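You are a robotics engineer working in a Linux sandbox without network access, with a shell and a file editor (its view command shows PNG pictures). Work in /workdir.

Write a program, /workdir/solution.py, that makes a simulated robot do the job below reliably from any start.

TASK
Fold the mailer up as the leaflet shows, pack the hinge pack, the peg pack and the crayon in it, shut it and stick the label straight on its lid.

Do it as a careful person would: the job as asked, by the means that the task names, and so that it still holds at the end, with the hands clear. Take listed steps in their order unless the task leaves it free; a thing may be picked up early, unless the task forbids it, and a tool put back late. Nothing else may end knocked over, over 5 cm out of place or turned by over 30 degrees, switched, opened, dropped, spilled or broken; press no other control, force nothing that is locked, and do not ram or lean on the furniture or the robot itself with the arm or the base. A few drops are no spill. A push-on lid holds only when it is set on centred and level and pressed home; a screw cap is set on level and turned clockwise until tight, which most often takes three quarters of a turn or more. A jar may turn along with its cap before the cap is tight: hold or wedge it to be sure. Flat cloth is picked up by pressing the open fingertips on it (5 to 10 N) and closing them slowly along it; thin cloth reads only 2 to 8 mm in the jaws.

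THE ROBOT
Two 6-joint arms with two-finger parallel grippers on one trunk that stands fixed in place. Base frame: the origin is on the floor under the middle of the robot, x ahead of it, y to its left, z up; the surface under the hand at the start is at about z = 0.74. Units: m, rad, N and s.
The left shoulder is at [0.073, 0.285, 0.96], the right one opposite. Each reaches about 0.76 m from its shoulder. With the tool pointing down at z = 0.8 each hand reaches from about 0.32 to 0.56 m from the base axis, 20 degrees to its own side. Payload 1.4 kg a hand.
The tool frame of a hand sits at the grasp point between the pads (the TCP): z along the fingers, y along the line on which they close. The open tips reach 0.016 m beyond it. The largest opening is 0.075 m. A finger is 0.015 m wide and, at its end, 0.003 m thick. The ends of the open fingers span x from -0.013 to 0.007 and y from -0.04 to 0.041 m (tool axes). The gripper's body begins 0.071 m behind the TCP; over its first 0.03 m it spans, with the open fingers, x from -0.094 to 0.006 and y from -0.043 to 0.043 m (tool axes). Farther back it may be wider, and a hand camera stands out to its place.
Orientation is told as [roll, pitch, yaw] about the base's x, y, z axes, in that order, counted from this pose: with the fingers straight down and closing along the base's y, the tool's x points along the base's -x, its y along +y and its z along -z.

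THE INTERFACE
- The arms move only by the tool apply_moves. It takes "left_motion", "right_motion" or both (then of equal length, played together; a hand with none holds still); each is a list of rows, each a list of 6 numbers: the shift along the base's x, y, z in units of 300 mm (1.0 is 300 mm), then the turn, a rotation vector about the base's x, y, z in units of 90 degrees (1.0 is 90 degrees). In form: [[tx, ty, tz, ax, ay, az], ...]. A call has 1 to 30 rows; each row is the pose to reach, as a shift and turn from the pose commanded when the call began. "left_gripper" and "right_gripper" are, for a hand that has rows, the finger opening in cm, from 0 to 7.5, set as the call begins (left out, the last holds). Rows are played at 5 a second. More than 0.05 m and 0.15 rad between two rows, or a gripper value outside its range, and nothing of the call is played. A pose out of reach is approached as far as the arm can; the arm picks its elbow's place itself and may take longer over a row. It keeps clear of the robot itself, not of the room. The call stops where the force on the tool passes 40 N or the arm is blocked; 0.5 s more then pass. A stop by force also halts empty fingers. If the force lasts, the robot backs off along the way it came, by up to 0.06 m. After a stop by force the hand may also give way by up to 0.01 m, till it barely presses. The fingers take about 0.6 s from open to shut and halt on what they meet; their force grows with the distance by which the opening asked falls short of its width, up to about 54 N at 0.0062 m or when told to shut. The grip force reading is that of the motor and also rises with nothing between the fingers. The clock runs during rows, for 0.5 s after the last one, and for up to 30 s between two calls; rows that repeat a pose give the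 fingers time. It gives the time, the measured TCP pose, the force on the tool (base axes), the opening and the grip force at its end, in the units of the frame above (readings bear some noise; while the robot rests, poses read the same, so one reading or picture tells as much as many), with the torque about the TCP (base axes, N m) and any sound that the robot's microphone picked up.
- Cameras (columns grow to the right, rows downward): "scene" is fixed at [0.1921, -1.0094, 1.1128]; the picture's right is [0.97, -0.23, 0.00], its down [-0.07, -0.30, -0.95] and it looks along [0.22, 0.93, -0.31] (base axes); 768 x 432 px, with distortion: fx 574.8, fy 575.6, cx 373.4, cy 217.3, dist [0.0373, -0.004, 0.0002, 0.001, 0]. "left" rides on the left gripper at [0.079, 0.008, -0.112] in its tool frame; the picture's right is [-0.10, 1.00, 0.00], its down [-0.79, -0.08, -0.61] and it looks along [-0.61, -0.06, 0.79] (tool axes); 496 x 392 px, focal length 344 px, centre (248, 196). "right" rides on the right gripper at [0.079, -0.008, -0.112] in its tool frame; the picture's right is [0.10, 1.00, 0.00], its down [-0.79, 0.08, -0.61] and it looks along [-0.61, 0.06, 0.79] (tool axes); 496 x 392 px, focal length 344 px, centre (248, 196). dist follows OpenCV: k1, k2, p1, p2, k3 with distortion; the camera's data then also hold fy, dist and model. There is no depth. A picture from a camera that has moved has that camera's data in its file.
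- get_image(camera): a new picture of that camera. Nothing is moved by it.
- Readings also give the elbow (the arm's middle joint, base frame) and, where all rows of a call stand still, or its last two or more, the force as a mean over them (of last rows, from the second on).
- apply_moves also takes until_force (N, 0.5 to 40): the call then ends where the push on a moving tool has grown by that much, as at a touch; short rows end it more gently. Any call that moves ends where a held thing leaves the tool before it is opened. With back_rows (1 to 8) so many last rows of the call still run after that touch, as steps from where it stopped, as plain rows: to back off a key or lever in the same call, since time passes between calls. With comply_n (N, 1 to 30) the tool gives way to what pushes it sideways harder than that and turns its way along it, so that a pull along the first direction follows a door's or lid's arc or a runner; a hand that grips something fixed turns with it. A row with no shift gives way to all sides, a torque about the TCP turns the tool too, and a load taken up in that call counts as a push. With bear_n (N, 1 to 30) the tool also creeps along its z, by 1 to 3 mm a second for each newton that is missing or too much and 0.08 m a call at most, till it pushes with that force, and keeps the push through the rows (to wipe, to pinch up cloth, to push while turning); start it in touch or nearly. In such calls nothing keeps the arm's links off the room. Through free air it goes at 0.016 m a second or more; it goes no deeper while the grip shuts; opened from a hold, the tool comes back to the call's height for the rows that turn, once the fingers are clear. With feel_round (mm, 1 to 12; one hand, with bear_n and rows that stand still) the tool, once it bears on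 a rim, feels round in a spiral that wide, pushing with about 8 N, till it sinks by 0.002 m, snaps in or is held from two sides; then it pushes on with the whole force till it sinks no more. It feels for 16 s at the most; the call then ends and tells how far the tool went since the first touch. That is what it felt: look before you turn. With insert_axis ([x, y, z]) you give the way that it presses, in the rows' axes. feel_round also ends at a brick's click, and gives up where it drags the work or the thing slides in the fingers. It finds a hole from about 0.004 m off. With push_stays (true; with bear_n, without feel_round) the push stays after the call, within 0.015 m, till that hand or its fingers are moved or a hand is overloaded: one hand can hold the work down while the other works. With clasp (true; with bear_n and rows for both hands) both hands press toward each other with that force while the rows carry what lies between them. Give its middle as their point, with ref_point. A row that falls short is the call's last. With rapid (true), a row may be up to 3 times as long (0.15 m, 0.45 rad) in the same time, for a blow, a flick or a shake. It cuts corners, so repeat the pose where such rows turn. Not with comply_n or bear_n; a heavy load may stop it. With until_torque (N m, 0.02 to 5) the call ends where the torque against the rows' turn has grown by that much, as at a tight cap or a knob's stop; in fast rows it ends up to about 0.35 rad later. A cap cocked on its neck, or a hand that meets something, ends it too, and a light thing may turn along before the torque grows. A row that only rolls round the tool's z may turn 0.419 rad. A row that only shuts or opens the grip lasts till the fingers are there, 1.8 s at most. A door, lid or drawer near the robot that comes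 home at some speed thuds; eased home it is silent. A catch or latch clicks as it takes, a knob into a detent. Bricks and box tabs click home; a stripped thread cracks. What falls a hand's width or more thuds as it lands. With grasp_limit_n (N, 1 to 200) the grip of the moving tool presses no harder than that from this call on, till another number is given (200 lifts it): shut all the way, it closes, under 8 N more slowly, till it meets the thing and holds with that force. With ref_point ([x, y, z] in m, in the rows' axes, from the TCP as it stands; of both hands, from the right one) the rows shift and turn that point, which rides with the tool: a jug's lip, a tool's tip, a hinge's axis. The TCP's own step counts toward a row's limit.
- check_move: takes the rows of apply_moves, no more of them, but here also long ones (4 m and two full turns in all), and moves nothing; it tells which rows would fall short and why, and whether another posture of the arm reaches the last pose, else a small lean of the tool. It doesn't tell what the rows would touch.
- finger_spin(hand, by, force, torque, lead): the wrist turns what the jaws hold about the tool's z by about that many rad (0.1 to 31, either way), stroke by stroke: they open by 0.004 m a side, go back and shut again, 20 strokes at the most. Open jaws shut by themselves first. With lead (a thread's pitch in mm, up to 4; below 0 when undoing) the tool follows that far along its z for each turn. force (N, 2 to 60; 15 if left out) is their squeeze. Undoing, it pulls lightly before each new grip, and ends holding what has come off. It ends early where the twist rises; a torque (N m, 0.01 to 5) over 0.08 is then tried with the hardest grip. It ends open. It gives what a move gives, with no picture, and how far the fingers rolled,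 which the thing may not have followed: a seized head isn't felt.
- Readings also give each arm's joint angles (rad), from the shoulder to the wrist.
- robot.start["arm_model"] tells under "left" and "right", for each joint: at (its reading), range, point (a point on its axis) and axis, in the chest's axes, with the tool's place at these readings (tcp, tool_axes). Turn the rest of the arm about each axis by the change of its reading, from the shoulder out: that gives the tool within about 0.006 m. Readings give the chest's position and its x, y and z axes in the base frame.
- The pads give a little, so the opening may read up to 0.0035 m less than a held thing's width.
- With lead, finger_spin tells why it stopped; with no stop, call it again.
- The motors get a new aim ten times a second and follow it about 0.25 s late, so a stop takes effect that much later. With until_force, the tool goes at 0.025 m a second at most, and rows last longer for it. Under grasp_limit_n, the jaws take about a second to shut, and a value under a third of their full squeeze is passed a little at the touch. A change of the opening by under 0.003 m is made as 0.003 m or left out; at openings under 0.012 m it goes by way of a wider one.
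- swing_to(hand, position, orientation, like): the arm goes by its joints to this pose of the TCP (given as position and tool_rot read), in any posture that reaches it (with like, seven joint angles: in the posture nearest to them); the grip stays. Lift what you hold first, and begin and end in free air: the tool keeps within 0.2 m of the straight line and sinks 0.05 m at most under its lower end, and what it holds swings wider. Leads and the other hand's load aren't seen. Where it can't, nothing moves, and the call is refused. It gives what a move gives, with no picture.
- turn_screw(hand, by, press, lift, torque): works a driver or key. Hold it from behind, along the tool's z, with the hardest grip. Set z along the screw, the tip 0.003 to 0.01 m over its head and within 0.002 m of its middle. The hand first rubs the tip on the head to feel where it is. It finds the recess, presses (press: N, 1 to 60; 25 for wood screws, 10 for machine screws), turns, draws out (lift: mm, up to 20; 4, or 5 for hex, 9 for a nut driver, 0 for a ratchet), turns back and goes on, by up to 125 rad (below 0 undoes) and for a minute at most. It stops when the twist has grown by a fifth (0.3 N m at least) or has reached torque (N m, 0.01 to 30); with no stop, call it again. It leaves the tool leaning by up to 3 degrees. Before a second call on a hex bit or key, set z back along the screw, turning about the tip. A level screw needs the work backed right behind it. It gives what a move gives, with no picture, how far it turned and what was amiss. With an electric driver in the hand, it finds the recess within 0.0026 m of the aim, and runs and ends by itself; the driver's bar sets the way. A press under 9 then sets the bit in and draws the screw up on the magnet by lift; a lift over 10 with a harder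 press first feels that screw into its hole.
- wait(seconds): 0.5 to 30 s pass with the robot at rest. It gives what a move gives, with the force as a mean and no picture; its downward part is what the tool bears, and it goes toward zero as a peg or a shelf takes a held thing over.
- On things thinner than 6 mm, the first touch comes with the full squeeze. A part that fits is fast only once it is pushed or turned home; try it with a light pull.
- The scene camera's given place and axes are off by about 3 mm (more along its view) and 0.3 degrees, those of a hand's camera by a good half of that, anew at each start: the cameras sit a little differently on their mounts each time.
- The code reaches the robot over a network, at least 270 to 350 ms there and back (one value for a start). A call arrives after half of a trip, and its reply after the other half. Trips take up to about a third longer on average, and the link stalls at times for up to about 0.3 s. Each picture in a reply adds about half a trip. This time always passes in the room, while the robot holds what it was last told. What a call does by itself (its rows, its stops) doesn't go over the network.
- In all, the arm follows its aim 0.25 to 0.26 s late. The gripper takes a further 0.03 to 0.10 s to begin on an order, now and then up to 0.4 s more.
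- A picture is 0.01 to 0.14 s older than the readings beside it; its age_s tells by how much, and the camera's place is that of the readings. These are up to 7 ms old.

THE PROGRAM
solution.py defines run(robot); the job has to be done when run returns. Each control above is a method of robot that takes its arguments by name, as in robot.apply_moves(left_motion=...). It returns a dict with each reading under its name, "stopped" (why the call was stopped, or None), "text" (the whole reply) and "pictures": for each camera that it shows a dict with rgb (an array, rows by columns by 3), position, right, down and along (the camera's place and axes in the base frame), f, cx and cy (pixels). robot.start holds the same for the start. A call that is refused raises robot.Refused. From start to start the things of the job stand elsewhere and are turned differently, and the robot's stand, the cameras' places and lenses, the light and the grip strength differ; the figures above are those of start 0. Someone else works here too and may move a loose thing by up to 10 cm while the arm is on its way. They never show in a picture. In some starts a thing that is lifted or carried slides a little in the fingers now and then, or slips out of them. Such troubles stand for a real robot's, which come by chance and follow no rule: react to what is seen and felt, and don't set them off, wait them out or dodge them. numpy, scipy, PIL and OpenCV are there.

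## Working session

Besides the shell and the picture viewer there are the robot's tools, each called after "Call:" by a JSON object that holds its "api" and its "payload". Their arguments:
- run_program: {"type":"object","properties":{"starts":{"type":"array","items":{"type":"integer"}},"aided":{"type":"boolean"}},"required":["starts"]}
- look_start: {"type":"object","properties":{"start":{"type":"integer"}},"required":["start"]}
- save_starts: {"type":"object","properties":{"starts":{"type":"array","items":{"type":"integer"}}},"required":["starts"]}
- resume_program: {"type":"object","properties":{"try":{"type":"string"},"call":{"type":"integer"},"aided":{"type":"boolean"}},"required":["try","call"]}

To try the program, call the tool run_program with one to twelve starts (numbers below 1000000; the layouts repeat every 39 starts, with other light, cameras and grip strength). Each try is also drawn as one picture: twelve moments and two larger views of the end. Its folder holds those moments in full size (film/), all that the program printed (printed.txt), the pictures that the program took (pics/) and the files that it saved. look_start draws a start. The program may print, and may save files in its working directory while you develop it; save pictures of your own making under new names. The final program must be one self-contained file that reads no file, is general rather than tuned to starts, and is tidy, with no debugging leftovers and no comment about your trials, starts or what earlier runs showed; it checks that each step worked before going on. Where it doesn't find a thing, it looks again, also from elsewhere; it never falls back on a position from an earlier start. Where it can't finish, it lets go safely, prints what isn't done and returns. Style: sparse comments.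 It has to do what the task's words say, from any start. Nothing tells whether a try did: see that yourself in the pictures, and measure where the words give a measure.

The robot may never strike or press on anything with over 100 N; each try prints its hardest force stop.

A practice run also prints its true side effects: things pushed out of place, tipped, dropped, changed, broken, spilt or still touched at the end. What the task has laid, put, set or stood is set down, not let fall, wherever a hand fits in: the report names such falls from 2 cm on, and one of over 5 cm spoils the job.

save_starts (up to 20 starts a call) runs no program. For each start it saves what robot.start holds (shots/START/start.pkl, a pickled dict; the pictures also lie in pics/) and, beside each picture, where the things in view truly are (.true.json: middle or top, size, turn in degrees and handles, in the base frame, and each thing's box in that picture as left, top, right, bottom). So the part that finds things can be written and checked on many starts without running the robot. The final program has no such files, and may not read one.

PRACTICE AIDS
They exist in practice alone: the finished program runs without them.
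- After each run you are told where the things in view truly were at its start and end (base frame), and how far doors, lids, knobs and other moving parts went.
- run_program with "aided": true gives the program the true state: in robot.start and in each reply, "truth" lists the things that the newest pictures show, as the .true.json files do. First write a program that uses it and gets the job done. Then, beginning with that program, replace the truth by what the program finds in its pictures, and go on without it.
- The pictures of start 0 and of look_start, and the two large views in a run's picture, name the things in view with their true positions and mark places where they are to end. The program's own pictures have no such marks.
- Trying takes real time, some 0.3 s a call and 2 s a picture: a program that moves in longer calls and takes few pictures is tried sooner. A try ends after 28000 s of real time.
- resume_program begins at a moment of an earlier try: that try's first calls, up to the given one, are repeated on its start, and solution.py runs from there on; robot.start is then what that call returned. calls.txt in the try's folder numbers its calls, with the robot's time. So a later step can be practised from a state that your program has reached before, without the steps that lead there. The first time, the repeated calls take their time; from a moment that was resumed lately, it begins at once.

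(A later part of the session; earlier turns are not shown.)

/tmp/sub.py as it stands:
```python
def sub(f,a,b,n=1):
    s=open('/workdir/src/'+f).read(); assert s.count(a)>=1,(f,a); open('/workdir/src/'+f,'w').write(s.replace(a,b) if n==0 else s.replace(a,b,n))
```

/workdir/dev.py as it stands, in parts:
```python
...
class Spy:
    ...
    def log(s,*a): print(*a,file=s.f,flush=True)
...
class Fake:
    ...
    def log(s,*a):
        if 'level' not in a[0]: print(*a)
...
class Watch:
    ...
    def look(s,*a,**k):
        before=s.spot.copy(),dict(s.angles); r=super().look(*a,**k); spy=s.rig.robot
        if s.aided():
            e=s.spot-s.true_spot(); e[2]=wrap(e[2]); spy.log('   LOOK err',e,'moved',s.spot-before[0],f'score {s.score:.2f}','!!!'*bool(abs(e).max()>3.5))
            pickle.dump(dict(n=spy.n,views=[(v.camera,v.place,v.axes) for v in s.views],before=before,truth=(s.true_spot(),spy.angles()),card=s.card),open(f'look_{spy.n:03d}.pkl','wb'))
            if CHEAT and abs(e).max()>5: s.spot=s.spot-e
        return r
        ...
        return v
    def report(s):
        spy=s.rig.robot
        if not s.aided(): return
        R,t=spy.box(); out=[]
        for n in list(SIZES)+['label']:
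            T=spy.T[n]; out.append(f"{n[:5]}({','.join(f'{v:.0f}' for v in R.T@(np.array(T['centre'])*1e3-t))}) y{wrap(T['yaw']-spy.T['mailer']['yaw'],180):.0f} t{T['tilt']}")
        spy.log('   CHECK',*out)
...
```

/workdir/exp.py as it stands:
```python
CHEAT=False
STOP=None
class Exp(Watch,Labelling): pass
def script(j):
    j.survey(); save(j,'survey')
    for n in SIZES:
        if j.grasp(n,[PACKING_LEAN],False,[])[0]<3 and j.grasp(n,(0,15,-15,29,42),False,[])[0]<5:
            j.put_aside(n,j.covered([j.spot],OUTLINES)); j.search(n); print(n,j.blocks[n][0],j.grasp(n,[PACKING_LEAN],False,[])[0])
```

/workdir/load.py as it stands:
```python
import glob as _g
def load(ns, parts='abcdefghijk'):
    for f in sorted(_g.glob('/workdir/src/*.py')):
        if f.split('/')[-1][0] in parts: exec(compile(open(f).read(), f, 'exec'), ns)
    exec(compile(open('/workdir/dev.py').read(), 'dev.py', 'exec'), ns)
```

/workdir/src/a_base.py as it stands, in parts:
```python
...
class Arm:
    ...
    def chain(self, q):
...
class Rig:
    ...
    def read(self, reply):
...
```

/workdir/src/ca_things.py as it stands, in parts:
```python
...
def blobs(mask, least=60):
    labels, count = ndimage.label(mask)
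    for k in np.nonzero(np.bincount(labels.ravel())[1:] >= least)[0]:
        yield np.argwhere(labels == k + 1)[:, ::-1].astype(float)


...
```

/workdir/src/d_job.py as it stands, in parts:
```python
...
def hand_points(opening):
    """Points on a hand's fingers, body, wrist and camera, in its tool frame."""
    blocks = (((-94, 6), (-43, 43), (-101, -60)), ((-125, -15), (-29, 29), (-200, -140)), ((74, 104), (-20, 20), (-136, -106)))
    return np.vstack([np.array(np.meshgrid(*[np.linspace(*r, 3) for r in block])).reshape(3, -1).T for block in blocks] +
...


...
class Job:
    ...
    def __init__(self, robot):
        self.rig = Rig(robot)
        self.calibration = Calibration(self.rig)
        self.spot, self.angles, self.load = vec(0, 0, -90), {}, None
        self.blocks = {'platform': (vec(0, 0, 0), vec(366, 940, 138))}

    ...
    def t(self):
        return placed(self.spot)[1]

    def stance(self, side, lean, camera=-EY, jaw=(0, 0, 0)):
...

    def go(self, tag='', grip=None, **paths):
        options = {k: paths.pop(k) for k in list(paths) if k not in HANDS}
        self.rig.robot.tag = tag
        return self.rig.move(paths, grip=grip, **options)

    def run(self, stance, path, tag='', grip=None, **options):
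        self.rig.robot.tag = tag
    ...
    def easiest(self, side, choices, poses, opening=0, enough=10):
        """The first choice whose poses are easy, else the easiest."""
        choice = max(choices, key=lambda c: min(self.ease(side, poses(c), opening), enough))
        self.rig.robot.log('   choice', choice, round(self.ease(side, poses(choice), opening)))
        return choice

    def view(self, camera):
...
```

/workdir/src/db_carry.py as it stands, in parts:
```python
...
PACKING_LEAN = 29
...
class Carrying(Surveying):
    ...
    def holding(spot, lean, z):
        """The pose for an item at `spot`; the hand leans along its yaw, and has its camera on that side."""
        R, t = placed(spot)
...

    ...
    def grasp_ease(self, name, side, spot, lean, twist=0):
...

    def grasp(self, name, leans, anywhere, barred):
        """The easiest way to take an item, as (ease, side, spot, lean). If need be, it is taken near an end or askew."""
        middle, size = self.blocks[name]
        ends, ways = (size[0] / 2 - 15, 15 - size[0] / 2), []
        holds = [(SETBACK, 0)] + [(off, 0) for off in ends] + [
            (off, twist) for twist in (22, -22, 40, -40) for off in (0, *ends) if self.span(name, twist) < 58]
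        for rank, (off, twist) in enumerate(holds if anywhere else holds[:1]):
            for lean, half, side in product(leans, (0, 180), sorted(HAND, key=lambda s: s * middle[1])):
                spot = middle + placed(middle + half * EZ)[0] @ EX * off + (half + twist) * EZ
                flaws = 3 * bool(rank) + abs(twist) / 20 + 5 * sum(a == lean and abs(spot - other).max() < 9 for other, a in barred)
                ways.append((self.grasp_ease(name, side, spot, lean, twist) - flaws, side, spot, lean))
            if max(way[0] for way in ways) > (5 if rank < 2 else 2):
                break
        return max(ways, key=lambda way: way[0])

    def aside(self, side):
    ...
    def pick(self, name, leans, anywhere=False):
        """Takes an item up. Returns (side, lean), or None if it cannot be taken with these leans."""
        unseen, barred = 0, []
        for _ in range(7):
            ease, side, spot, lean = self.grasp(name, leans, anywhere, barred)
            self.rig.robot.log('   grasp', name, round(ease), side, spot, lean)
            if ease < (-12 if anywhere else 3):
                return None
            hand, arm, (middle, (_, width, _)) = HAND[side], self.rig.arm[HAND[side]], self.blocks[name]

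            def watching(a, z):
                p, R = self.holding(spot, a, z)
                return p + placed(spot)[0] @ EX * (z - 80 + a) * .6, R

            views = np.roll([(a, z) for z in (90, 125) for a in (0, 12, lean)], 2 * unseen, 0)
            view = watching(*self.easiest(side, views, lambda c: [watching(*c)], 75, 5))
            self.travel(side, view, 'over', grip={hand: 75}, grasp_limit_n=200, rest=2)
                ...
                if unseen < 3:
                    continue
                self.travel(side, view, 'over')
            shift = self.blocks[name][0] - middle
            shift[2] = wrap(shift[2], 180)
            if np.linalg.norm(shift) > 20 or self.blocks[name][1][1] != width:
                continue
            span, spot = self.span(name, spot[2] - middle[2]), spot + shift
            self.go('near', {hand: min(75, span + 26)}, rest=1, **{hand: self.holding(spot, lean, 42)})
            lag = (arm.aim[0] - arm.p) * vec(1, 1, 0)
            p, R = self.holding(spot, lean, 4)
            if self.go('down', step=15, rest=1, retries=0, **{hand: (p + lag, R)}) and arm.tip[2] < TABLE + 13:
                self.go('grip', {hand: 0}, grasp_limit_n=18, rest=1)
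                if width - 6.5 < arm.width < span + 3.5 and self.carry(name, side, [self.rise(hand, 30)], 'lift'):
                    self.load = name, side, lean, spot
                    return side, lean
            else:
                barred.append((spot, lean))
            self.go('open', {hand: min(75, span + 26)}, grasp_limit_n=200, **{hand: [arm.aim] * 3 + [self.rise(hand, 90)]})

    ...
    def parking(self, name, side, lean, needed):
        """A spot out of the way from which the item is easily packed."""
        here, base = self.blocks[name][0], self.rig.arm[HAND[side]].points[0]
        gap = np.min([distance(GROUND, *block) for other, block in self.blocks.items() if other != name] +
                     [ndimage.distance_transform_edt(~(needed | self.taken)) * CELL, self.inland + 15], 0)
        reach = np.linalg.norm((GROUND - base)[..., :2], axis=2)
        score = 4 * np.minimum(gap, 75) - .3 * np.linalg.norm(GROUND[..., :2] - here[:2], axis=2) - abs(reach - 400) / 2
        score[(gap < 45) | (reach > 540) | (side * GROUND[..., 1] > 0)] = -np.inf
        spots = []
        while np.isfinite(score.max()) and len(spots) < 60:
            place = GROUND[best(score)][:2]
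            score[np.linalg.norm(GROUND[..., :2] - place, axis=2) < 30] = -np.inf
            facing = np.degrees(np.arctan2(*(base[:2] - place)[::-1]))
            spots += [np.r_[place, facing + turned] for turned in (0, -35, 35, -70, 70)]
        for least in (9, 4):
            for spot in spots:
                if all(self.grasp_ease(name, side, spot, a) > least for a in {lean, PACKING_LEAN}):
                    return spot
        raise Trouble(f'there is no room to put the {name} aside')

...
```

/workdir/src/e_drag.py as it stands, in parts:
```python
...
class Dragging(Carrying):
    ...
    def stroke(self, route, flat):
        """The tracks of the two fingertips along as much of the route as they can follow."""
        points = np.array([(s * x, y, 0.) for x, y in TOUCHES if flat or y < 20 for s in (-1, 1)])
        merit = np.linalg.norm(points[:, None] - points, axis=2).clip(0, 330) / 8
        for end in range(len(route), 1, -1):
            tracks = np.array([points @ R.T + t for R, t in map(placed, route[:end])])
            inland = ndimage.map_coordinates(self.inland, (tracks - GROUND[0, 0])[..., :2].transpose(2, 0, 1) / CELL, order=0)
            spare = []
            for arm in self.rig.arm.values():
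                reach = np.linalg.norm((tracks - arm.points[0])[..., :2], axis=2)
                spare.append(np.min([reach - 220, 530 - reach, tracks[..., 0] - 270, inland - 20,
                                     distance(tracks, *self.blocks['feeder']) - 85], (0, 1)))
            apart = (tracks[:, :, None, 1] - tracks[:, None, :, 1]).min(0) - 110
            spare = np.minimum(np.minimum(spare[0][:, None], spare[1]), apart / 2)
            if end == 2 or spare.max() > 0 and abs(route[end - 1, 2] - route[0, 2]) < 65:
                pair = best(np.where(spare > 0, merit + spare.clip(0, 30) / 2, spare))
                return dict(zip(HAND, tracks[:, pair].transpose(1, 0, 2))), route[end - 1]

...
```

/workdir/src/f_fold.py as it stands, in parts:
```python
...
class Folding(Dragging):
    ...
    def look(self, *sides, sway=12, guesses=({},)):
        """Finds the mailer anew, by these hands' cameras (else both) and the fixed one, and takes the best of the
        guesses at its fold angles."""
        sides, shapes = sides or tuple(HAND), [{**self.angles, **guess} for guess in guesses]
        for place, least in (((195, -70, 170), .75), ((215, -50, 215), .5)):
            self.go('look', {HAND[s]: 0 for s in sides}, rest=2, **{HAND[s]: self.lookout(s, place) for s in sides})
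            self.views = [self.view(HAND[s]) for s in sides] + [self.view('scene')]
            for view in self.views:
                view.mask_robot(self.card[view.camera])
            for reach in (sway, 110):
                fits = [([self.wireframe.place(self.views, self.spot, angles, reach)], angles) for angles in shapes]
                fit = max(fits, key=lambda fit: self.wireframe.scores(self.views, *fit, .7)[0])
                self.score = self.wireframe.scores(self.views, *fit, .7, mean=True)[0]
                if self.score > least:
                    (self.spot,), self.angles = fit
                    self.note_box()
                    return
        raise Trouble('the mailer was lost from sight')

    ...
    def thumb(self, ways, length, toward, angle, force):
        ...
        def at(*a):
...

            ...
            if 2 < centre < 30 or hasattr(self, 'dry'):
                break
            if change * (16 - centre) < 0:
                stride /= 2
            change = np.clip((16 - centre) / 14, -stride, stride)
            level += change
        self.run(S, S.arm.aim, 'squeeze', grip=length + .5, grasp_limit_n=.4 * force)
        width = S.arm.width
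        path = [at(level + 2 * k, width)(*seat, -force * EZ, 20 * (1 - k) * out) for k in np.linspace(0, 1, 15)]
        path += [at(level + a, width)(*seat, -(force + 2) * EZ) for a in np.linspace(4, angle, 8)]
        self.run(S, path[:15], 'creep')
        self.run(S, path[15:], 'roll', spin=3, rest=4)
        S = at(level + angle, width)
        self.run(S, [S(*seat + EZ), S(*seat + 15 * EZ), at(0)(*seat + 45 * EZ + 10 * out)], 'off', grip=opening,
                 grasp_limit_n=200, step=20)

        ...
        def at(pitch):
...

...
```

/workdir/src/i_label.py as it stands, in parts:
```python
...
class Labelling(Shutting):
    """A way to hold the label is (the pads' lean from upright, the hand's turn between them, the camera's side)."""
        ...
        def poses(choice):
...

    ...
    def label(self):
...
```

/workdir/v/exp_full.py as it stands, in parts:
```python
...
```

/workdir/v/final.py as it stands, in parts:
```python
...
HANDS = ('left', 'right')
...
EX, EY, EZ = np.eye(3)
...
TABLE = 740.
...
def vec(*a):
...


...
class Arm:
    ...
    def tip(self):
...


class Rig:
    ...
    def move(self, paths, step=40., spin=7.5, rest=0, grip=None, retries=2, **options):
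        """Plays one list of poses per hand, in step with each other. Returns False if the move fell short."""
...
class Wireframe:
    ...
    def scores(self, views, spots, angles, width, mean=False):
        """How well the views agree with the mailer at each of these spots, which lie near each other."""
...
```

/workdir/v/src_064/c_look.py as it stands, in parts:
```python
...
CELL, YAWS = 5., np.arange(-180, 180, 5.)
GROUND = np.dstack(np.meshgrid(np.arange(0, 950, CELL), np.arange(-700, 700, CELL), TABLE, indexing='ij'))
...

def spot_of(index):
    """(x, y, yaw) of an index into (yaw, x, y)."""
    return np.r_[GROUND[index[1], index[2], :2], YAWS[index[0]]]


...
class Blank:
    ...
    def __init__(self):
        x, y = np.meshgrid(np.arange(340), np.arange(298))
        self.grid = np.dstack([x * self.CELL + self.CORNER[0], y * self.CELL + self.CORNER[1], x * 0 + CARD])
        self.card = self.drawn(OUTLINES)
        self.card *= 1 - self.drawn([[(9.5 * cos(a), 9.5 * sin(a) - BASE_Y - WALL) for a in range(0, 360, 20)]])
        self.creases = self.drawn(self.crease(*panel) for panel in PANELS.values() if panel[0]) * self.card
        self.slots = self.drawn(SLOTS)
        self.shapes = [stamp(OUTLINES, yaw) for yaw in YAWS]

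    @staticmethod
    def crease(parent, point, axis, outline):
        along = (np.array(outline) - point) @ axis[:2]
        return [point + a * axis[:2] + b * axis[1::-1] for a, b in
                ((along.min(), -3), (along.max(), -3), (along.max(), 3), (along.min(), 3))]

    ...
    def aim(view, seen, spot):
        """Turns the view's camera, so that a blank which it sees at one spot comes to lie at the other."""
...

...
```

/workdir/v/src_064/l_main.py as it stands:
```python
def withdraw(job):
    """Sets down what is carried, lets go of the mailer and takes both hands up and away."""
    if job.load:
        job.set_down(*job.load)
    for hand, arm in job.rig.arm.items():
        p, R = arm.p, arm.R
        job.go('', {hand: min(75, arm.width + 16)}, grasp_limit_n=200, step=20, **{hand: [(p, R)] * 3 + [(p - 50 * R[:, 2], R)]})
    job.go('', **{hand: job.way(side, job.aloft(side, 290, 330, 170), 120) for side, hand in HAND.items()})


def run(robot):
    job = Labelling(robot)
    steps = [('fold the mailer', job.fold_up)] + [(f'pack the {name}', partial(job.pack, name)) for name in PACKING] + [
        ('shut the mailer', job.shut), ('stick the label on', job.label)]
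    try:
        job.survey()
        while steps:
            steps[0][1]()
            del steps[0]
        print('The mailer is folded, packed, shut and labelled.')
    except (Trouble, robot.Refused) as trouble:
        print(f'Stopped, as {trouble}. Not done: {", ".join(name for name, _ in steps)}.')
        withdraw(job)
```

```bash
cd /workdir && ALL=1 ./lg 068_start70 1 200 | sed -n '18,120p' | cut -c1-190; grep -n "leant" runs/068_start109/log.txt | cut -c1-300
```

```text
17 glance t24 L(-340,270,260) d(0,0,-0) F(0,-0,-1) g0 R(339,270,260) d(-1,0,0) F(-0,-0,-0) g0  M362,93,-90 
18 img left M362,93,-90 
19 img right M362,93,-90 
20 glance t29 L(-203,348,200) d(-3,-2,-0) F(-1,-2,1) g0 R(203,347,200) d(3,-3,-0) F(0,-0,-1) g0  M362,93,-90 
21 img left M362,93,-90 
22 img right M362,93,-90 
23 glance t34 L(-150,311,210) d(-0,1,-0) F(1,0,0) g0 R(150,311,210) d(-0,1,-0) F(0,-0,-0) g0  M362,93,-90 
24 img left M362,93,-90 
25 img right M362,93,-90 
26 img scene M362,93,-90 
   sights slllrlrlrlrlrlrs of 18
   BLANK [362.5  91.4 -90.7] offset [ 0.5 -1.6 -0.7]
== survey at call 26, real 164s
   grasp crayon -2 1 [ 221.2 -214.   253. ] -36
   choice [-36  90] 2
27 aside t68 L(-238,-75,170) d(-1,0,-0) F(-0,2,-0) g0  M362,93,-90 
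28 over t73 R(292,-134,91) d(-1,-0,1) F(-0,1,0) g75  M362,93,-90 
29 img right M362,93,-90 
   SIGHT crayon [-5.8  3.2 -1. ] [80. 19. 19.]
30 near t75 R(302,-141,44) d(-1,1,2) F(-1,-1,1) g63  M362,93,-90 
31 down t77 R(304,-143,6) d(-0,-1,2) F(-0,0,3) g63  M362,93,-90 
32 grip t82 R(305,-142,6) d(0,-1,2) F(0,0,1) g0  M362,93,-90 
33 open t84 R(307,-141,89) d(2,0,-1) F(-1,-1,-1) g63  M362,93,-90 
   grasp crayon -5 1 [ 217.  -210.5  252. ] -36
   choice [-36  90] -1
34 over t97 R(289,-135,91) d(-0,2,1) F(-0,0,1) g75  M362,93,-90 
35 img right M362,93,-90 
36 glance t101 L(-227,-95,228) d(1,0,-2) F(-0,-0,0) g0 R(413,-89,229) d(0,-1,-1) F(-0,0,0) g0  M362,93,-90 
37 img left M362,93,-90 
38 img right M362,93,-90 
39 img scene M362,93,-90 
40 glance t106 L(-107,-84,239) d(0,0,-1) F(-0,0,0) g0 R(292,-79,241) d(-0,0,1) F(0,-0,-0) g0  M362,93,-90 
41 img left M362,93,-90 
42 img right M362,93,-90 
43 img scene M362,93,-90 
44 glance t110 L(-108,-85,250) d(-0,-1,0) F(-0,1,0) g0 R(292,-80,250) d(-0,-1,0) F(0,0,0) g0  M362,93,-90 
45 img left M362,93,-90 
46 img right M362,93,-90 
47 img scene M362,93,-90 
48 glance t116 L(-147,-95,201) d(0,-0,1) F(-1,-0,0) g0 R(333,-89,201) d(0,-1,1) F(-0,-0,0) g0  M362,93,-90 
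49 img left M362,93,-90 
50 img right M362,93,-90 
51 img scene M362,93,-90 
52 glance t121 L(-207,-123,191) d(-0,2,1) F(0,-0,0) g0 R(394,-116,191) d(1,2,1) F(-1,0,1) g0  M362,93,-90 
53 img left M362,93,-90 
54 img right M362,93,-90 
55 img scene M362,93,-90 
56 glance t126 L(-247,-96,260) d(1,-1,-0) F(0,0,-0) g0 R(432,-88,260) d(-1,-1,-0) F(-0,-0,-0) g0  M362,93,-90 
57 img left M362,93,-90 
58 img right M362,93,-90 
59 img scene M362,93,-90 
   grasp crayon -8 1 [ 203.1 -262.8  116. ] -15
   choice [  0 125] -9
60 over t143 R(333,-168,126) d(1,-1,1) F(1,1,-0) g75  M362,93,-90 
61 img right M362,93,-90 
   SIGHT crayon [-0.2  1.6  2. ] [80. 19. 19.]
62 near t146 R(333,-167,123) d(-21,-13,81) F(0,0,1) g45  right OUT OF REACH: row 1 (row M362,93,-90 
64 down t148 R(343,-161,72) d(-11,-7,68) F(-0,-0,0) g45  right OUT OF REACH: row 5 (row M362,93,-90 
66 open t151 R(342,-162,89) d(-0,-2,-1) F(1,-0,-1) g45  M362,93,-90 
   grasp crayon -7 1 [ 218.7 -288.2   95. ] -26
   choice [-26  90] -4
67 over t164 R(392,-138,91) d(1,0,1) F(1,-0,0) g75  M362,93,-90 
68 img right M362,93,-90 
   SIGHT crayon [-2.3 -4.  -1. ] [80. 19. 19.]
69 near t166 R(391,-139,83) d(4,2,41) F(-1,-0,1) g53  right OUT OF REACH: row 1 (row M362,93,-90 
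71 down t169 R(362,-134,87) d(-25,7,83) F(0,-0,1) g53 STOP6r force on the tool passed its limit at 60  M362,93,-90 
74 open t173 R(367,-134,89) d(-1,-1,-1) F(0,1,-1) g53  M362,93,-90 
   grasp crayon -8 1 [ 215.3 -294.4  114. ] -36
   choice [-36  90] 0
75 over t186 R(402,-135,91) d(0,1,1) F(-1,-0,-0) g75  M362,93,-90 
76 img right M362,93,-90 
   SIGHT crayon [-2.9 -4.   0. ] [80. 19. 19.]
77 near t188 R(383,-140,74) d(-5,3,32) F(12,1,19) g45  M362,93,-90 
78 down t190 R(378,-143,87) d(-14,2,83) F(2,1,-0) g45 STOP4r force on the tool passed its limit at 49  M362,93,-90 
81 open t194 R(382,-140,89) d(-1,-1,-1) F(-1,0,-2) g45  M362,93,-90 
   grasp crayon -9 1 [ 202.  -266.1  115. ] -26
   choice [  0 125] -9
82 over t206 R(335,-168,125) d(-0,-0,0) F(0,1,-0) g75  M362,93,-90 
83 img right M362,93,-90 
   SIGHT crayon [-0.7  1.7  3. ] [80. 19. 19.]
84 near t208 R(336,-168,122) d(-17,-14,80) F(-0,-0,0) g45  right OUT OF REACH: row 1 (row M362,93,-90 
86 down t211 R(345,-162,68) d(-9,-8,64) F(-1,-1,0) g45  right OUT OF REACH: row 5 (row M362,93,-90 
88 open t213 R(345,-163,89) d(-0,-1,-1) F(-1,0,-0) g45  M362,93,-90 
   grasp crayon -9 1 [ 218.6 -288.    96. ] -36
   choice [-36  90] -3
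89 over t223 R(398,-137,91) d(1,1,1) F(0,-1,0) g75  M362,93,-90 
90 img right M362,93,-90 
   SIGHT crayon [-2.7 -5.2 -1. ] [80. 19. 19.]
91 near t226 R(396,-139,84) d(8,3,42) F(0,-0,-1) g53  right OUT OF REACH: row 1 (row M362,93,-90 
93 down t228 R(391,-138,83) d(3,3,79) F(1,0,-0) g53 STOP5r force on the tool passed its limit at 47  M362,93,-90 
96 open t232 R(392,-136,89) d(-1,-1,-1) F(-1,0,-0) g53  M362,93,-90 
97 glance t237 L(-228,-96,231) d(-0,-1,1) F(-0,1,-0) g0 R(412,-88,228) d(-0,-0,-2) F(-0,-1,0) g0  M362,93,-90 
98 img left M362,93,-90 
99 img right M362,93,-90 
100 img scene M362,93,-90 
101 glance t242 L(-108,-85,239) d(-0,-1,-1) F(0,-1,-0) g0 R(292,-80,240) d(-0,-1,-0) F(1,-0,0) g0  M362,93,-90 
102 img left M362,93,-90 
103 img right M362,93,-90 
104 img scene M362,93,-90 
105 glance t246 L(-106,-85,250) d(1,-1,0) F(0,0,0) g0 R(292,-79,251) d(-0,-0,1) F(-0,1,0) g0  M362,93,-90 
106 img left M362,93,-90 
107 img right M362,93,-90 
108 img scene M362,93,-90 
50:41 release t113 R(290,86,96) d(1,-2,-4) F(-0,-1,-1) g39  the right forearm leant on som M362,93,-90 
```

```bash
cd /workdir && ls runs/068_start70 | head -30; cat /tmp/trk.py; python /tmp/trk.py 068_start70 crayon label 2>&1 | head -30; cat /tmp/c31.py; cat /tmp/cov.py
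```

```text
calls.txt
ck_survey.pkl
exp.py
film
film.png
log.txt
p001_scene.pkl
p003_left.pkl
p004_right.pkl
p006_left.pkl
p007_right.pkl
p009_left.pkl
p010_right.pkl
p012_left.pkl
p013_right.pkl
p015_left.pkl
p016_right.pkl
p018_left.pkl
p019_right.pkl
p021_left.pkl
p022_right.pkl
p024_left.pkl
p025_right.pkl
p026_scene.pkl
p029_right.pkl
p035_right.pkl
p037_left.pkl
p038_right.pkl
p039_scene.pkl
p041_left.pkl
import pickle,sys
f=open(f'/workdir/runs/{sys.argv[1]}/rec.pkl','rb'); last={}; prev=0
while True:
    try: d=pickle.load(f)
    except EOFError: break
    for n in sys.argv[2:]:
        T=d['T'].get(n); 
        if T is None: continue
        v=([round(x*1e3) for x in T['centre']],T.get('yaw'),T.get('tilt'))
        if last.get(n)!=v: print(d['n'],d['tag'],n,v)
        last[n]=v
2 glance crayon ([213, -189, 749], 113.0, 0)
2 glance label ([297, -285, 815], -111.0, 0)
30 near crayon ([207, -266, 749], 115.0, 0)
133  label ([297, -285, 814], -111.0, 1)
135 open label ([297, -285, 815], -111.0, 0)
146 down label ([245, -256, 759], -113.0, 141)
147 open label ([244, -258, 753], -114.0, 164)
exec(open('/workdir/vis.py').read())
F=Fake(25); j=Labelling(F)
for s in (31,15):
    S,T=shot(s); L=T['label']; sp=vec(*np.array(L['centre'][:2])*1e3,L['yaw']+90)
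    j.blocks={'platform':j.blocks['platform'],'label':(sp,LABEL+FEEDER*EZ),'feeder':(np.r_[sp[:2]+(placed(sp)[0]@EX*38)[:2],sp[2]],FEEDER)}
    n='crayon'; m=vec(*np.array(T[n]['centre'][:2])*1e3,T[n]['yaw']); j.blocks[n]=(m,SIZES[n]); a=j.rig.arm['right']; out=[]
    for off,tw,half,lean in product((-25,-17,0,17,25),(0,22,-22,38,-38,48,-48),(0,180),(0,8,15,-8,-15,-22,-30,-38,29,42,55)):
        spot=m+placed(m)[0]@EX*off+(half+tw)*EZ; P=[j.holding(spot,lean,z) for z in(4,40,85)]
        r=j.room(P,j.span(n,tw)+24,[n])
        if r<-3: continue
        pts=np.array([hand_points(j.span(n,tw)+24)@R.T+p for p,R in P])
        sl=a.slack(*P); out.append((round(min(r/1.5,sl),1),off,tw,half,lean,round(sl),{k:round(distance(pts,*b).min()) for k,b in j.blocks.items() if k!=n},round(pts[...,2].min()-740)))
    print(s,m,sp); [print(o) for o in sorted(out,key=lambda o:-o[0])[:9]]
print(np.degrees(a.limits))
exec(open('/workdir/vis.py').read())
F=Fake(25); j=Labelling(F); rng=np.random.default_rng(int(sys.argv[1]))
import time
for s in range(int(sys.argv[1]),39,2):
    S,T=shot(s); L=T['label']; sp=vec(*np.array(L['centre'][:2])*1e3,L['yaw']+90)
    j.blocks={'platform':j.blocks['platform'],'label':(sp,LABEL+FEEDER*EZ),'feeder':(np.r_[sp[:2]+(placed(sp)[0]@EX*38)[:2],sp[2]],FEEDER)}
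    for n in SIZES: j.blocks[n]=(vec(*np.array(T[n]['centre'][:2])*1e3,T[n]['yaw']),SIZES[n])
    for n in SIZES:
        b=j.blocks[n]
        for k in range(3):
            a=rng.uniform(0,360); d=vec(cos(a),sin(a),0)*(0,15,75)[k]; sp=b[0]+d
            if sp[0]<205 or min(distance(placed(sp)[1]+5*EZ,*v) for m,v in j.blocks.items() if m!=n and m!='platform')<50: continue
            j.blocks[n]=(sp,b[1]); t=time.time()
            e=j.grasp(n,(0,15,-15,29,42,-30,55),True)
            if e[0]<2.5: print(s,n,k,sp.round(),round(e[0]),e[1],round(wrap(e[2][2]-sp[2],180)),e[3],f'{time.time()-t:.0f}s',flush=True)
        j.blocks[n]=b
```

```bash
cd /workdir && ALL=1 ./lg 068_start109 1 200 | sed -n '29,62p' | cut -c1-190; python - <<'E'
import pickle
f=open('/workdir/runs/068_start109/rec.pkl','rb')
while True:
    try: d=pickle.load(f)
    except EOFError: break
    for k,v in d['r'].items():
        if 'leant' in k: print(d['n'],k,v,d['r']['right_position'],d['r']['right_elbow'],d['r']['right_joint angles'])
E
ls runs/068_start109/film; grep -l leant runs/*/log.txt | head -30
```

```text
   BLANK [362.4  90.6 -91. ] offset [ 0.4 -2.4 -1. ]
== survey at call 26, real 142s
   grasp crayon -3 1 [ 219.8 -214.1  253. ] -36
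   choice [-36  90] 1
27 aside t69 L(-239,-77,170) d(-1,-1,0) F(-0,0,1) g0  M362,93,-90 
28 over t73 R(291,-134,92) d(-1,-1,2) F(0,-0,0) g75  M362,93,-90 
29 img right M362,93,-90 
   SIGHT crayon [-6.5  3.9  0. ] [80. 19. 19.]
30 near t76 R(301,-141,45) d(-3,-1,3) F(-0,-1,0) g63  M362,93,-90 
31 down t77 R(308,-144,18) d(2,-4,14) F(-1,1,6) g63  M362,93,-90 
32 open t79 R(306,-141,89) d(0,-1,-1) F(-0,-0,-2) g63  M362,93,-90 
   grasp crayon -7 1 [ 216.7 -210.5  253. ] -26
   choice [-26  90] -2
33 over t92 R(294,-137,92) d(-1,1,2) F(-0,0,-0) g75  M362,93,-90 
34 img right M362,93,-90 
   SIGHT crayon [-6.1  2.9  0. ] [80. 19. 19.]
35 near t94 R(306,-139,44) d(-0,-0,2) F(0,0,1) g63  M362,93,-90 
36 down t96 R(311,-145,11) d(4,-6,7) F(1,-1,3) g63  M362,93,-90 
37 grip t100 R(309,-140,5) d(2,-1,1) F(1,-1,0) g19  M362,93,-90 
38 lift t102 R(309,-138,28) d(2,0,-2) F(-1,0,-1) g19  M362,93,-90 
39 carry t108 R(290,88,102) d(1,0,2) F(1,-1,-0) g19  M362,93,-90 
40 lower t110 R(289,91,9) d(0,3,7) F(1,-2,0) g19  M362,93,-90 
41 release t113 R(290,86,96) d(1,-2,-4) F(-0,-1,-1) g39  the right forearm leant on som M362,93,-90 
42 glance t117 L(-227,-96,228) d(0,0,-2) F(-1,-0,0) g0 R(410,-84,230) d(-3,1,0) F(-0,0,-1) g0  M362,93,-90 
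43 img left M362,93,-90 
44 img right M362,93,-90 
45 img scene M362,93,-90 
41 the right forearm leant on something, up to 4 N  [0.4504, -0.206, 0.8495] [0.2899, -0.299, 1.119] [0.005, 0.923, 0.0, 1.159, 1.321, 1.204, 0.897]
00_0s.png
01_0s.png
02_13s.png
03_21s.png
04_29s.png
05_36s.png
06_69s.png
07_92s.png
08_100s.png
09_108s.png
10_118s.png
11_119s.png
runs/034_start25/log.txt
runs/068_start109/log.txt
```

```bash
cd /workdir && cat > /tmp/fa.py <<'E'
exec(open('/workdir/vis.py').read())
F=Fake(25); j=Labelling(F); a=j.rig.arm['right']
f=open('/workdir/runs/068_start109/rec.pkl','rb')
while True:
    try: d=pickle.load(f)
    except EOFError: break
    if d['n'] in(36,40):
        q=np.array(d['r']['right_joint angles'])[JOINTS]; p,R,pts,ax=a.chain(q)
        print(d['n'],p,'\n',pts,'\n tool frame',(pts-p)@R, '\n',R)
        T=d['T']
for k,v in T.items():
    if not k.startswith('mailer '): print(k,v.get('centre'),v.get('size'),v.get('yaw'))
E
python /tmp/fa.py; grep leant runs/034_start25/log.txt | cut -c1-250
```

```text
36 [ 215.9 -207.5  761.7] 
 [[  60.  -300.   919. ]
 [  73.8 -285.5  959.9]
 [ 181.6 -172.2 1172.5]
 [ 272.6  -76.6  957.7]
 [ 276.1  -73.   873.9]
 [ 246.  -114.   858.9]] 
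 tool frame [[ 187.5  128.   -77.7]
 [ 190.1  120.  -122.5]
 [ 162.5   54.2 -376.6]
 [ -38.2  -12.3 -239. ]
 [ -79.7  -16.8 -166.3]
 [ -44.     0.  -131. ]] 
 [[-0.2 -1.  -0.1]
 [-0.9  0.3 -0.4]
 [ 0.4  0.  -0.9]]
40 [ 455.1 -204.8  762. ] 
 [[  60.  -300.   919. ]
 [  80.  -299.8  959.9]
 [ 311.8 -297.7 1086.2]
 [ 533.8 -295.7  966.4]
 [ 554.7 -295.5  885.2]
 [ 508.5 -283.3  862.4]] 
 tool frame [[ 214.1 -369.   -88.4]
 [ 220.4 -351.4 -129.8]
 [ 147.4 -159.1 -295.3]
 [ -23.3   16.6 -235.4]
 [ -68.7   30.8 -166.3]
 [ -44.     0.  -131. ]] 
 [[-0.5  0.8 -0.2]
 [ 0.7  0.6  0.4]
 [ 0.4  0.  -0.9]]
mailer [0.362, 0.093, 0.741] [0.196, 0.108, 0.003] -90.0
hinge pack [0.317, 0.399, 0.75] [0.075, 0.045, 0.02] 27.0
peg pack [0.412, 0.36, 0.749] [0.055, 0.035, 0.018] 44.0
crayon [0.47, -0.222, 0.756] [0.08, 0.019, 0.019] -55.0
label [0.297, -0.285, 0.815] [0.06, 0.09, 0.0] -111.0
label feeder [0.332, -0.298, 0.777] [0.12, 0.118, 0.075] -111.0
129 push t316 R(101,-11,30) d(-6,11,29) F(2,-4,14) g14  the right forearm leant on something, up to 4 N:  M385,7,-95 tR=77 iR=103 feL=84 oR=90 beR=90 feR=90 F?=80 beL=93 B?=89
```

View /workdir/runs/068_start109/film/09_108s.png

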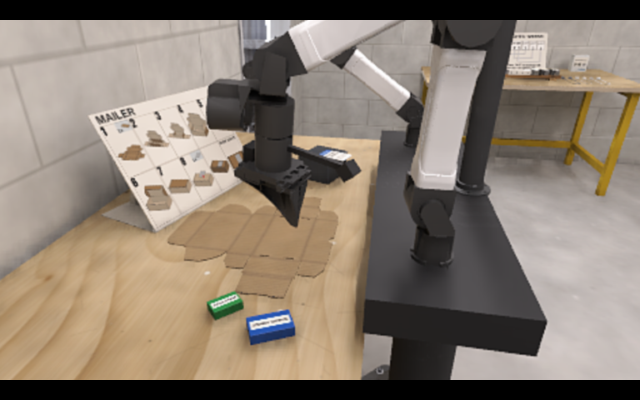

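```bash
cd /workdir && cat /tmp/sub.py && python - <<'E'
exec(open('/tmp/sub.py').read())
sub('db_carry.py','''    def grasp(self, name, leans, anywhere, barred):
        """The easiest way to take an item, as (ease, side, spot, lean). If need be, it is taken near an end or askew."""
        middle, size = self.blocks[name]
        ends, ways = (size[0] / 2 - 15, 15 - size[0] / 2), []
''','''    def grasp(self, name, leans, anywhere):
        """The best way to take an item, as (side, spot, lean), or None. If need be, it is taken near an end or askew."""
        middle, size = self.blocks[name]
        ends, ways = (size[0] / 2 - 15, 15 - size[0] / 2), [(-99, None)]
''')
sub('db_carry.py','''                flaws = 3 * bool(rank) + abs(twist) / 20 + 5 * sum(a == lean and abs(spot - other).max() < 9 for other, a in barred)
                ways.append((self.grasp_ease(name, side, spot, lean, twist) - flaws, side, spot, lean))
            if max(way[0] for way in ways) > (5 if rank < 2 else 2):
                break
        return max(ways, key=lambda way: way[0])
''','''                failures = sum(a == lean and abs(spot - other).max() < 9 for other, a in self.barred)
                ease = self.grasp_ease(name, side, spot, lean, twist)
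                if failures < 2 and ease > (-1.5 if anywhere else 3):
                    ways.append((ease - 3 * bool(rank) - abs(twist) / 20 - 5 * failures, (side, spot, lean)))
            if max(way[0] for way in ways) > (5 if rank < 2 else 2):
                break
        return max(ways, key=lambda way: way[0])[1]
''')
sub('db_carry.py','''        unseen, barred = 0, []
        for _ in range(7):
            ease, side, spot, lean = self.grasp(name, leans, anywhere, barred)
            self.rig.robot.log('   grasp', name, round(ease), side, spot, lean)
            if ease < (-12 if anywhere else 3):
                return None
''','''        unseen = 0
        for _ in range(7):
            way = self.grasp(name, leans, anywhere)
            self.rig.robot.log('   grasp', name, way)
            if way is None:
                return None
            side, spot, lean = way
''')
sub('db_carry.py','''            self.go('near', {hand: min(75, span + 26)}, rest=1, **{hand: self.holding(spot, lean, 42)})
            lag = (arm.aim[0] - arm.p) * vec(1, 1, 0)
            p, R = self.holding(spot, lean, 4)
            if self.go('down', step=15, rest=1, retries=0, **{hand: (p + lag, R)}) and arm.tip[2] < TABLE + 13:
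''','''            near = self.go('near', {hand: min(75, span + 26)}, rest=1, retries=0, **{hand: self.holding(spot, lean, 42)})
            lag = arm.aim[0] - arm.p
            p, R = self.holding(spot, lean, 4)
            down = near and np.linalg.norm(lag) < 15 and self.go('down', step=15, rest=1, retries=0, **{hand: (p + lag * (1, 1, 0), R)})
            if down and arm.tip[2] < TABLE + 13:
''')
sub('db_carry.py','''                barred.append((spot, lean))''','''                self.barred.append((spot, lean))''')
sub('db_carry.py','''        for least in (9, 4):
            for spot in spots:
                if all(self.grasp_ease(name, side, spot, a) > least for a in {lean, PACKING_LEAN}):
                    return spot
''','''        free = ndimage.distance_transform_edt(~self.taken) * CELL

        def ease(spot, a):
            p, R = self.holding(spot, a, 4)
            return min(self.grasp_ease(name, side, spot, a), under(free, hand_points(0) @ R.T + p).min() / 6)

        for least in (9, 4):
            for spot in spots:
                if all(ease(spot, a) > least for a in {lean, PACKING_LEAN}):
                    return spot
''')
sub('c_look.py','''def spot_of(index):''','''def under(layer, points):
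    """What a layer of the grid holds under these points."""
    return ndimage.map_coordinates(layer, np.moveaxis(points - GROUND[0, 0], -1, 0)[:2] / CELL, order=0)


def spot_of(index):''')
sub('e_drag.py','''            inland = ndimage.map_coordinates(self.inland, (tracks - GROUND[0, 0])[..., :2].transpose(2, 0, 1) / CELL, order=0)
            spare = []''','''            inland, spare = under(self.inland, tracks), []''')
sub('d_job.py','''        self.spot, self.angles, self.load = vec(0, 0, -90), {}, None''','''        self.spot, self.angles, self.load, self.barred = vec(0, 0, -90), {}, None, []''')
E
cp v/exp_full.py exp.py; python build.py; python -m pyflakes v/final.py 2>&1 | head
```

```text
def sub(f,a,b,n=1):
    s=open('/workdir/src/'+f).read(); assert s.count(a)>=1,(f,a); open('/workdir/src/'+f,'w').write(s.replace(a,b) if n==0 else s.replace(a,b,n))
2072 lines
python3.13: No module named pyflakes
```

```bash
cd /workdir && python - <<'E'
exec(open('/tmp/sub.py').read())
sub('d_job.py','''        choice = max(choices, key=lambda c: min(self.ease(side, poses(c), opening), enough))
        self.rig.robot.log('   choice', choice, round(self.ease(side, poses(choice), opening)))
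        return choice
''','''        return max(choices, key=lambda c: min(self.ease(side, poses(c), opening), enough))
''')
sub('f_fold.py','''                self.score = self.wireframe.scores(self.views, *fit, .7, mean=True)[0]
                if self.score > least:
''','''                if self.wireframe.scores(self.views, *fit, .7, mean=True)[0] > least:
''')
sub('f_fold.py','''        path = [at(level + 2 * k, width)(*seat, -force * EZ, 20 * (1 - k) * out) for k in np.linspace(0, 1, 15)]
        path += [at(level + a, width)(*seat, -(force + 2) * EZ) for a in np.linspace(4, angle, 8)]
        self.run(S, path[:15], 'creep')
        self.run(S, path[15:], 'roll', spin=3, rest=4)
''','''        self.run(S, [at(level + 2 * k, width)(*seat, -force * EZ, 20 * (1 - k) * out) for k in np.linspace(0, 1, 15)], 'creep')
        self.run(S, [at(level + a, width)(*seat, -(force + 2) * EZ) for a in np.linspace(4, angle, 8)], 'roll', spin=3, rest=4)
''')
sub('d_job.py','''        self.rig.robot.tag = tag
        return self.rig.move({stance.hand: path}, grip=None if grip is None else {stance.hand: grip}, **options)
''','''        return self.go(tag, None if grip is None else {stance.hand: grip}, **{stance.hand: path}, **options)
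''')
sub('d_job.py','''    def go(self, tag='', grip=None, **paths):
        options = {k: paths.pop(k) for k in list(paths) if k not in HANDS}
        self.rig.robot.tag = tag
        return self.rig.move(paths, grip=grip, **options)

    def run(self, stance, path, tag='', grip=None, **options):''','''    def go(self, tag, grip=None, **options):
        """Makes a move, with a path under the name of each hand that takes part. The tag names it in a report."""
        self.rig.robot.tag = tag
        return self.rig.move({hand: options.pop(hand) for hand in list(options) if hand in HANDS}, grip=grip, **options)

    def run(self, stance, path, tag, grip=None, **options):''')
sub('d_job.py','''        self.spot, self.angles, self.load, self.barred = vec(0, 0, -90), {}, None, []''','''        self.spot, self.angles = vec(0, 0, -90), {}
        self.load, self.barred, self.last_move = None, [], 'start\'''')
sub('l_main.py','''job.go('', {hand''','''job.go('let go', {hand''')
sub('l_main.py','''job.go('', **{hand''','''job.go('away', **{hand''')
sub('l_main.py','''        print(f'Stopped, as {trouble}. Not done: {", ".join(name for name, _ in steps)}.')''','''        print(f'Stopped after the move "{job.last_move}": {trouble}. Not done: {", ".join(name for name, _ in steps)}.')''')
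s=open('dev.py').read()
s=s.replace("f'score {s.score:.2f}'","f'score {s.wireframe.scores(s.views,[s.spot],s.angles,.7,mean=True)[0]:.2f}'")
s=s.replace("    def report(s):","""    def easiest(s,side,choices,poses,opening=0,enough=10):
        c=super().easiest(side,choices,poses,opening,enough); s.rig.robot.log('   choice',c,round(s.ease(side,poses(c),opening))); return c
    def report(s):""")
open('dev.py','w').write(s)
E
python build.py; awk 'length>130' v/final.py | wc -l; awk 'length>120' v/final.py | wc -l; python - <<'E'
import ast,re
s=open('/workdir/v/final.py').read(); t=ast.parse(s)
names=set()
for n in ast.walk(t):
    if isinstance(n,(ast.FunctionDef,ast.ClassDef)): names.add(n.name)
for n in t.body:
    if isinstance(n,ast.Assign):
        for x in ast.walk(n.targets[0]):
            if isinstance(x,ast.Name): names.add(x.id)
    if isinstance(n,(ast.Import,ast.ImportFrom)):
        for a in n.names: names.add(a.asname or a.name)
print([n for n in names if len(re.findall(r'\b'+n+r'\b',s))<2])
for f in ast.walk(t):
    if isinstance(f,ast.FunctionDef):
        st={x.id for x in ast.walk(f) if isinstance(x,ast.Name) and isinstance(x.ctx,ast.Store)}|{a.arg for a in f.args.args}
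        ld={x.id for x in ast.walk(f) if isinstance(x,ast.Name) and isinstance(x.ctx,ast.Load)}
        u=st-ld-{'_','self'}
        if u: print(f.name,u)
E
python /tmp/d2.py 385 0 -90 2>&1 | tail -3
```

```text
2068 lines
24
61
['__call__']
blobs {'count'}
crease {'parent'}
187 close l.body/wL=-0
188 close l.body/wL=1
213 look t510 l:29 r:20 
```

```bash
cd /workdir && python - <<'E'
exec(open('/tmp/sub.py').read())
sub('ca_things.py','labels, count = ndimage.label(mask)','labels = ndimage.label(mask)[0]')
sub('c_look.py','def crease(parent, point, axis, outline):','def crease(point, axis, outline):')
sub('c_look.py','self.crease(*panel) for','self.crease(*panel[1:]) for')
E
python build.py; python /tmp/d2.py 385 0 -90 2>&1 | tail -1; cp v/loader.py solution.py
```

```text
2068 lines
213 look t510 l:29 r:20 
```

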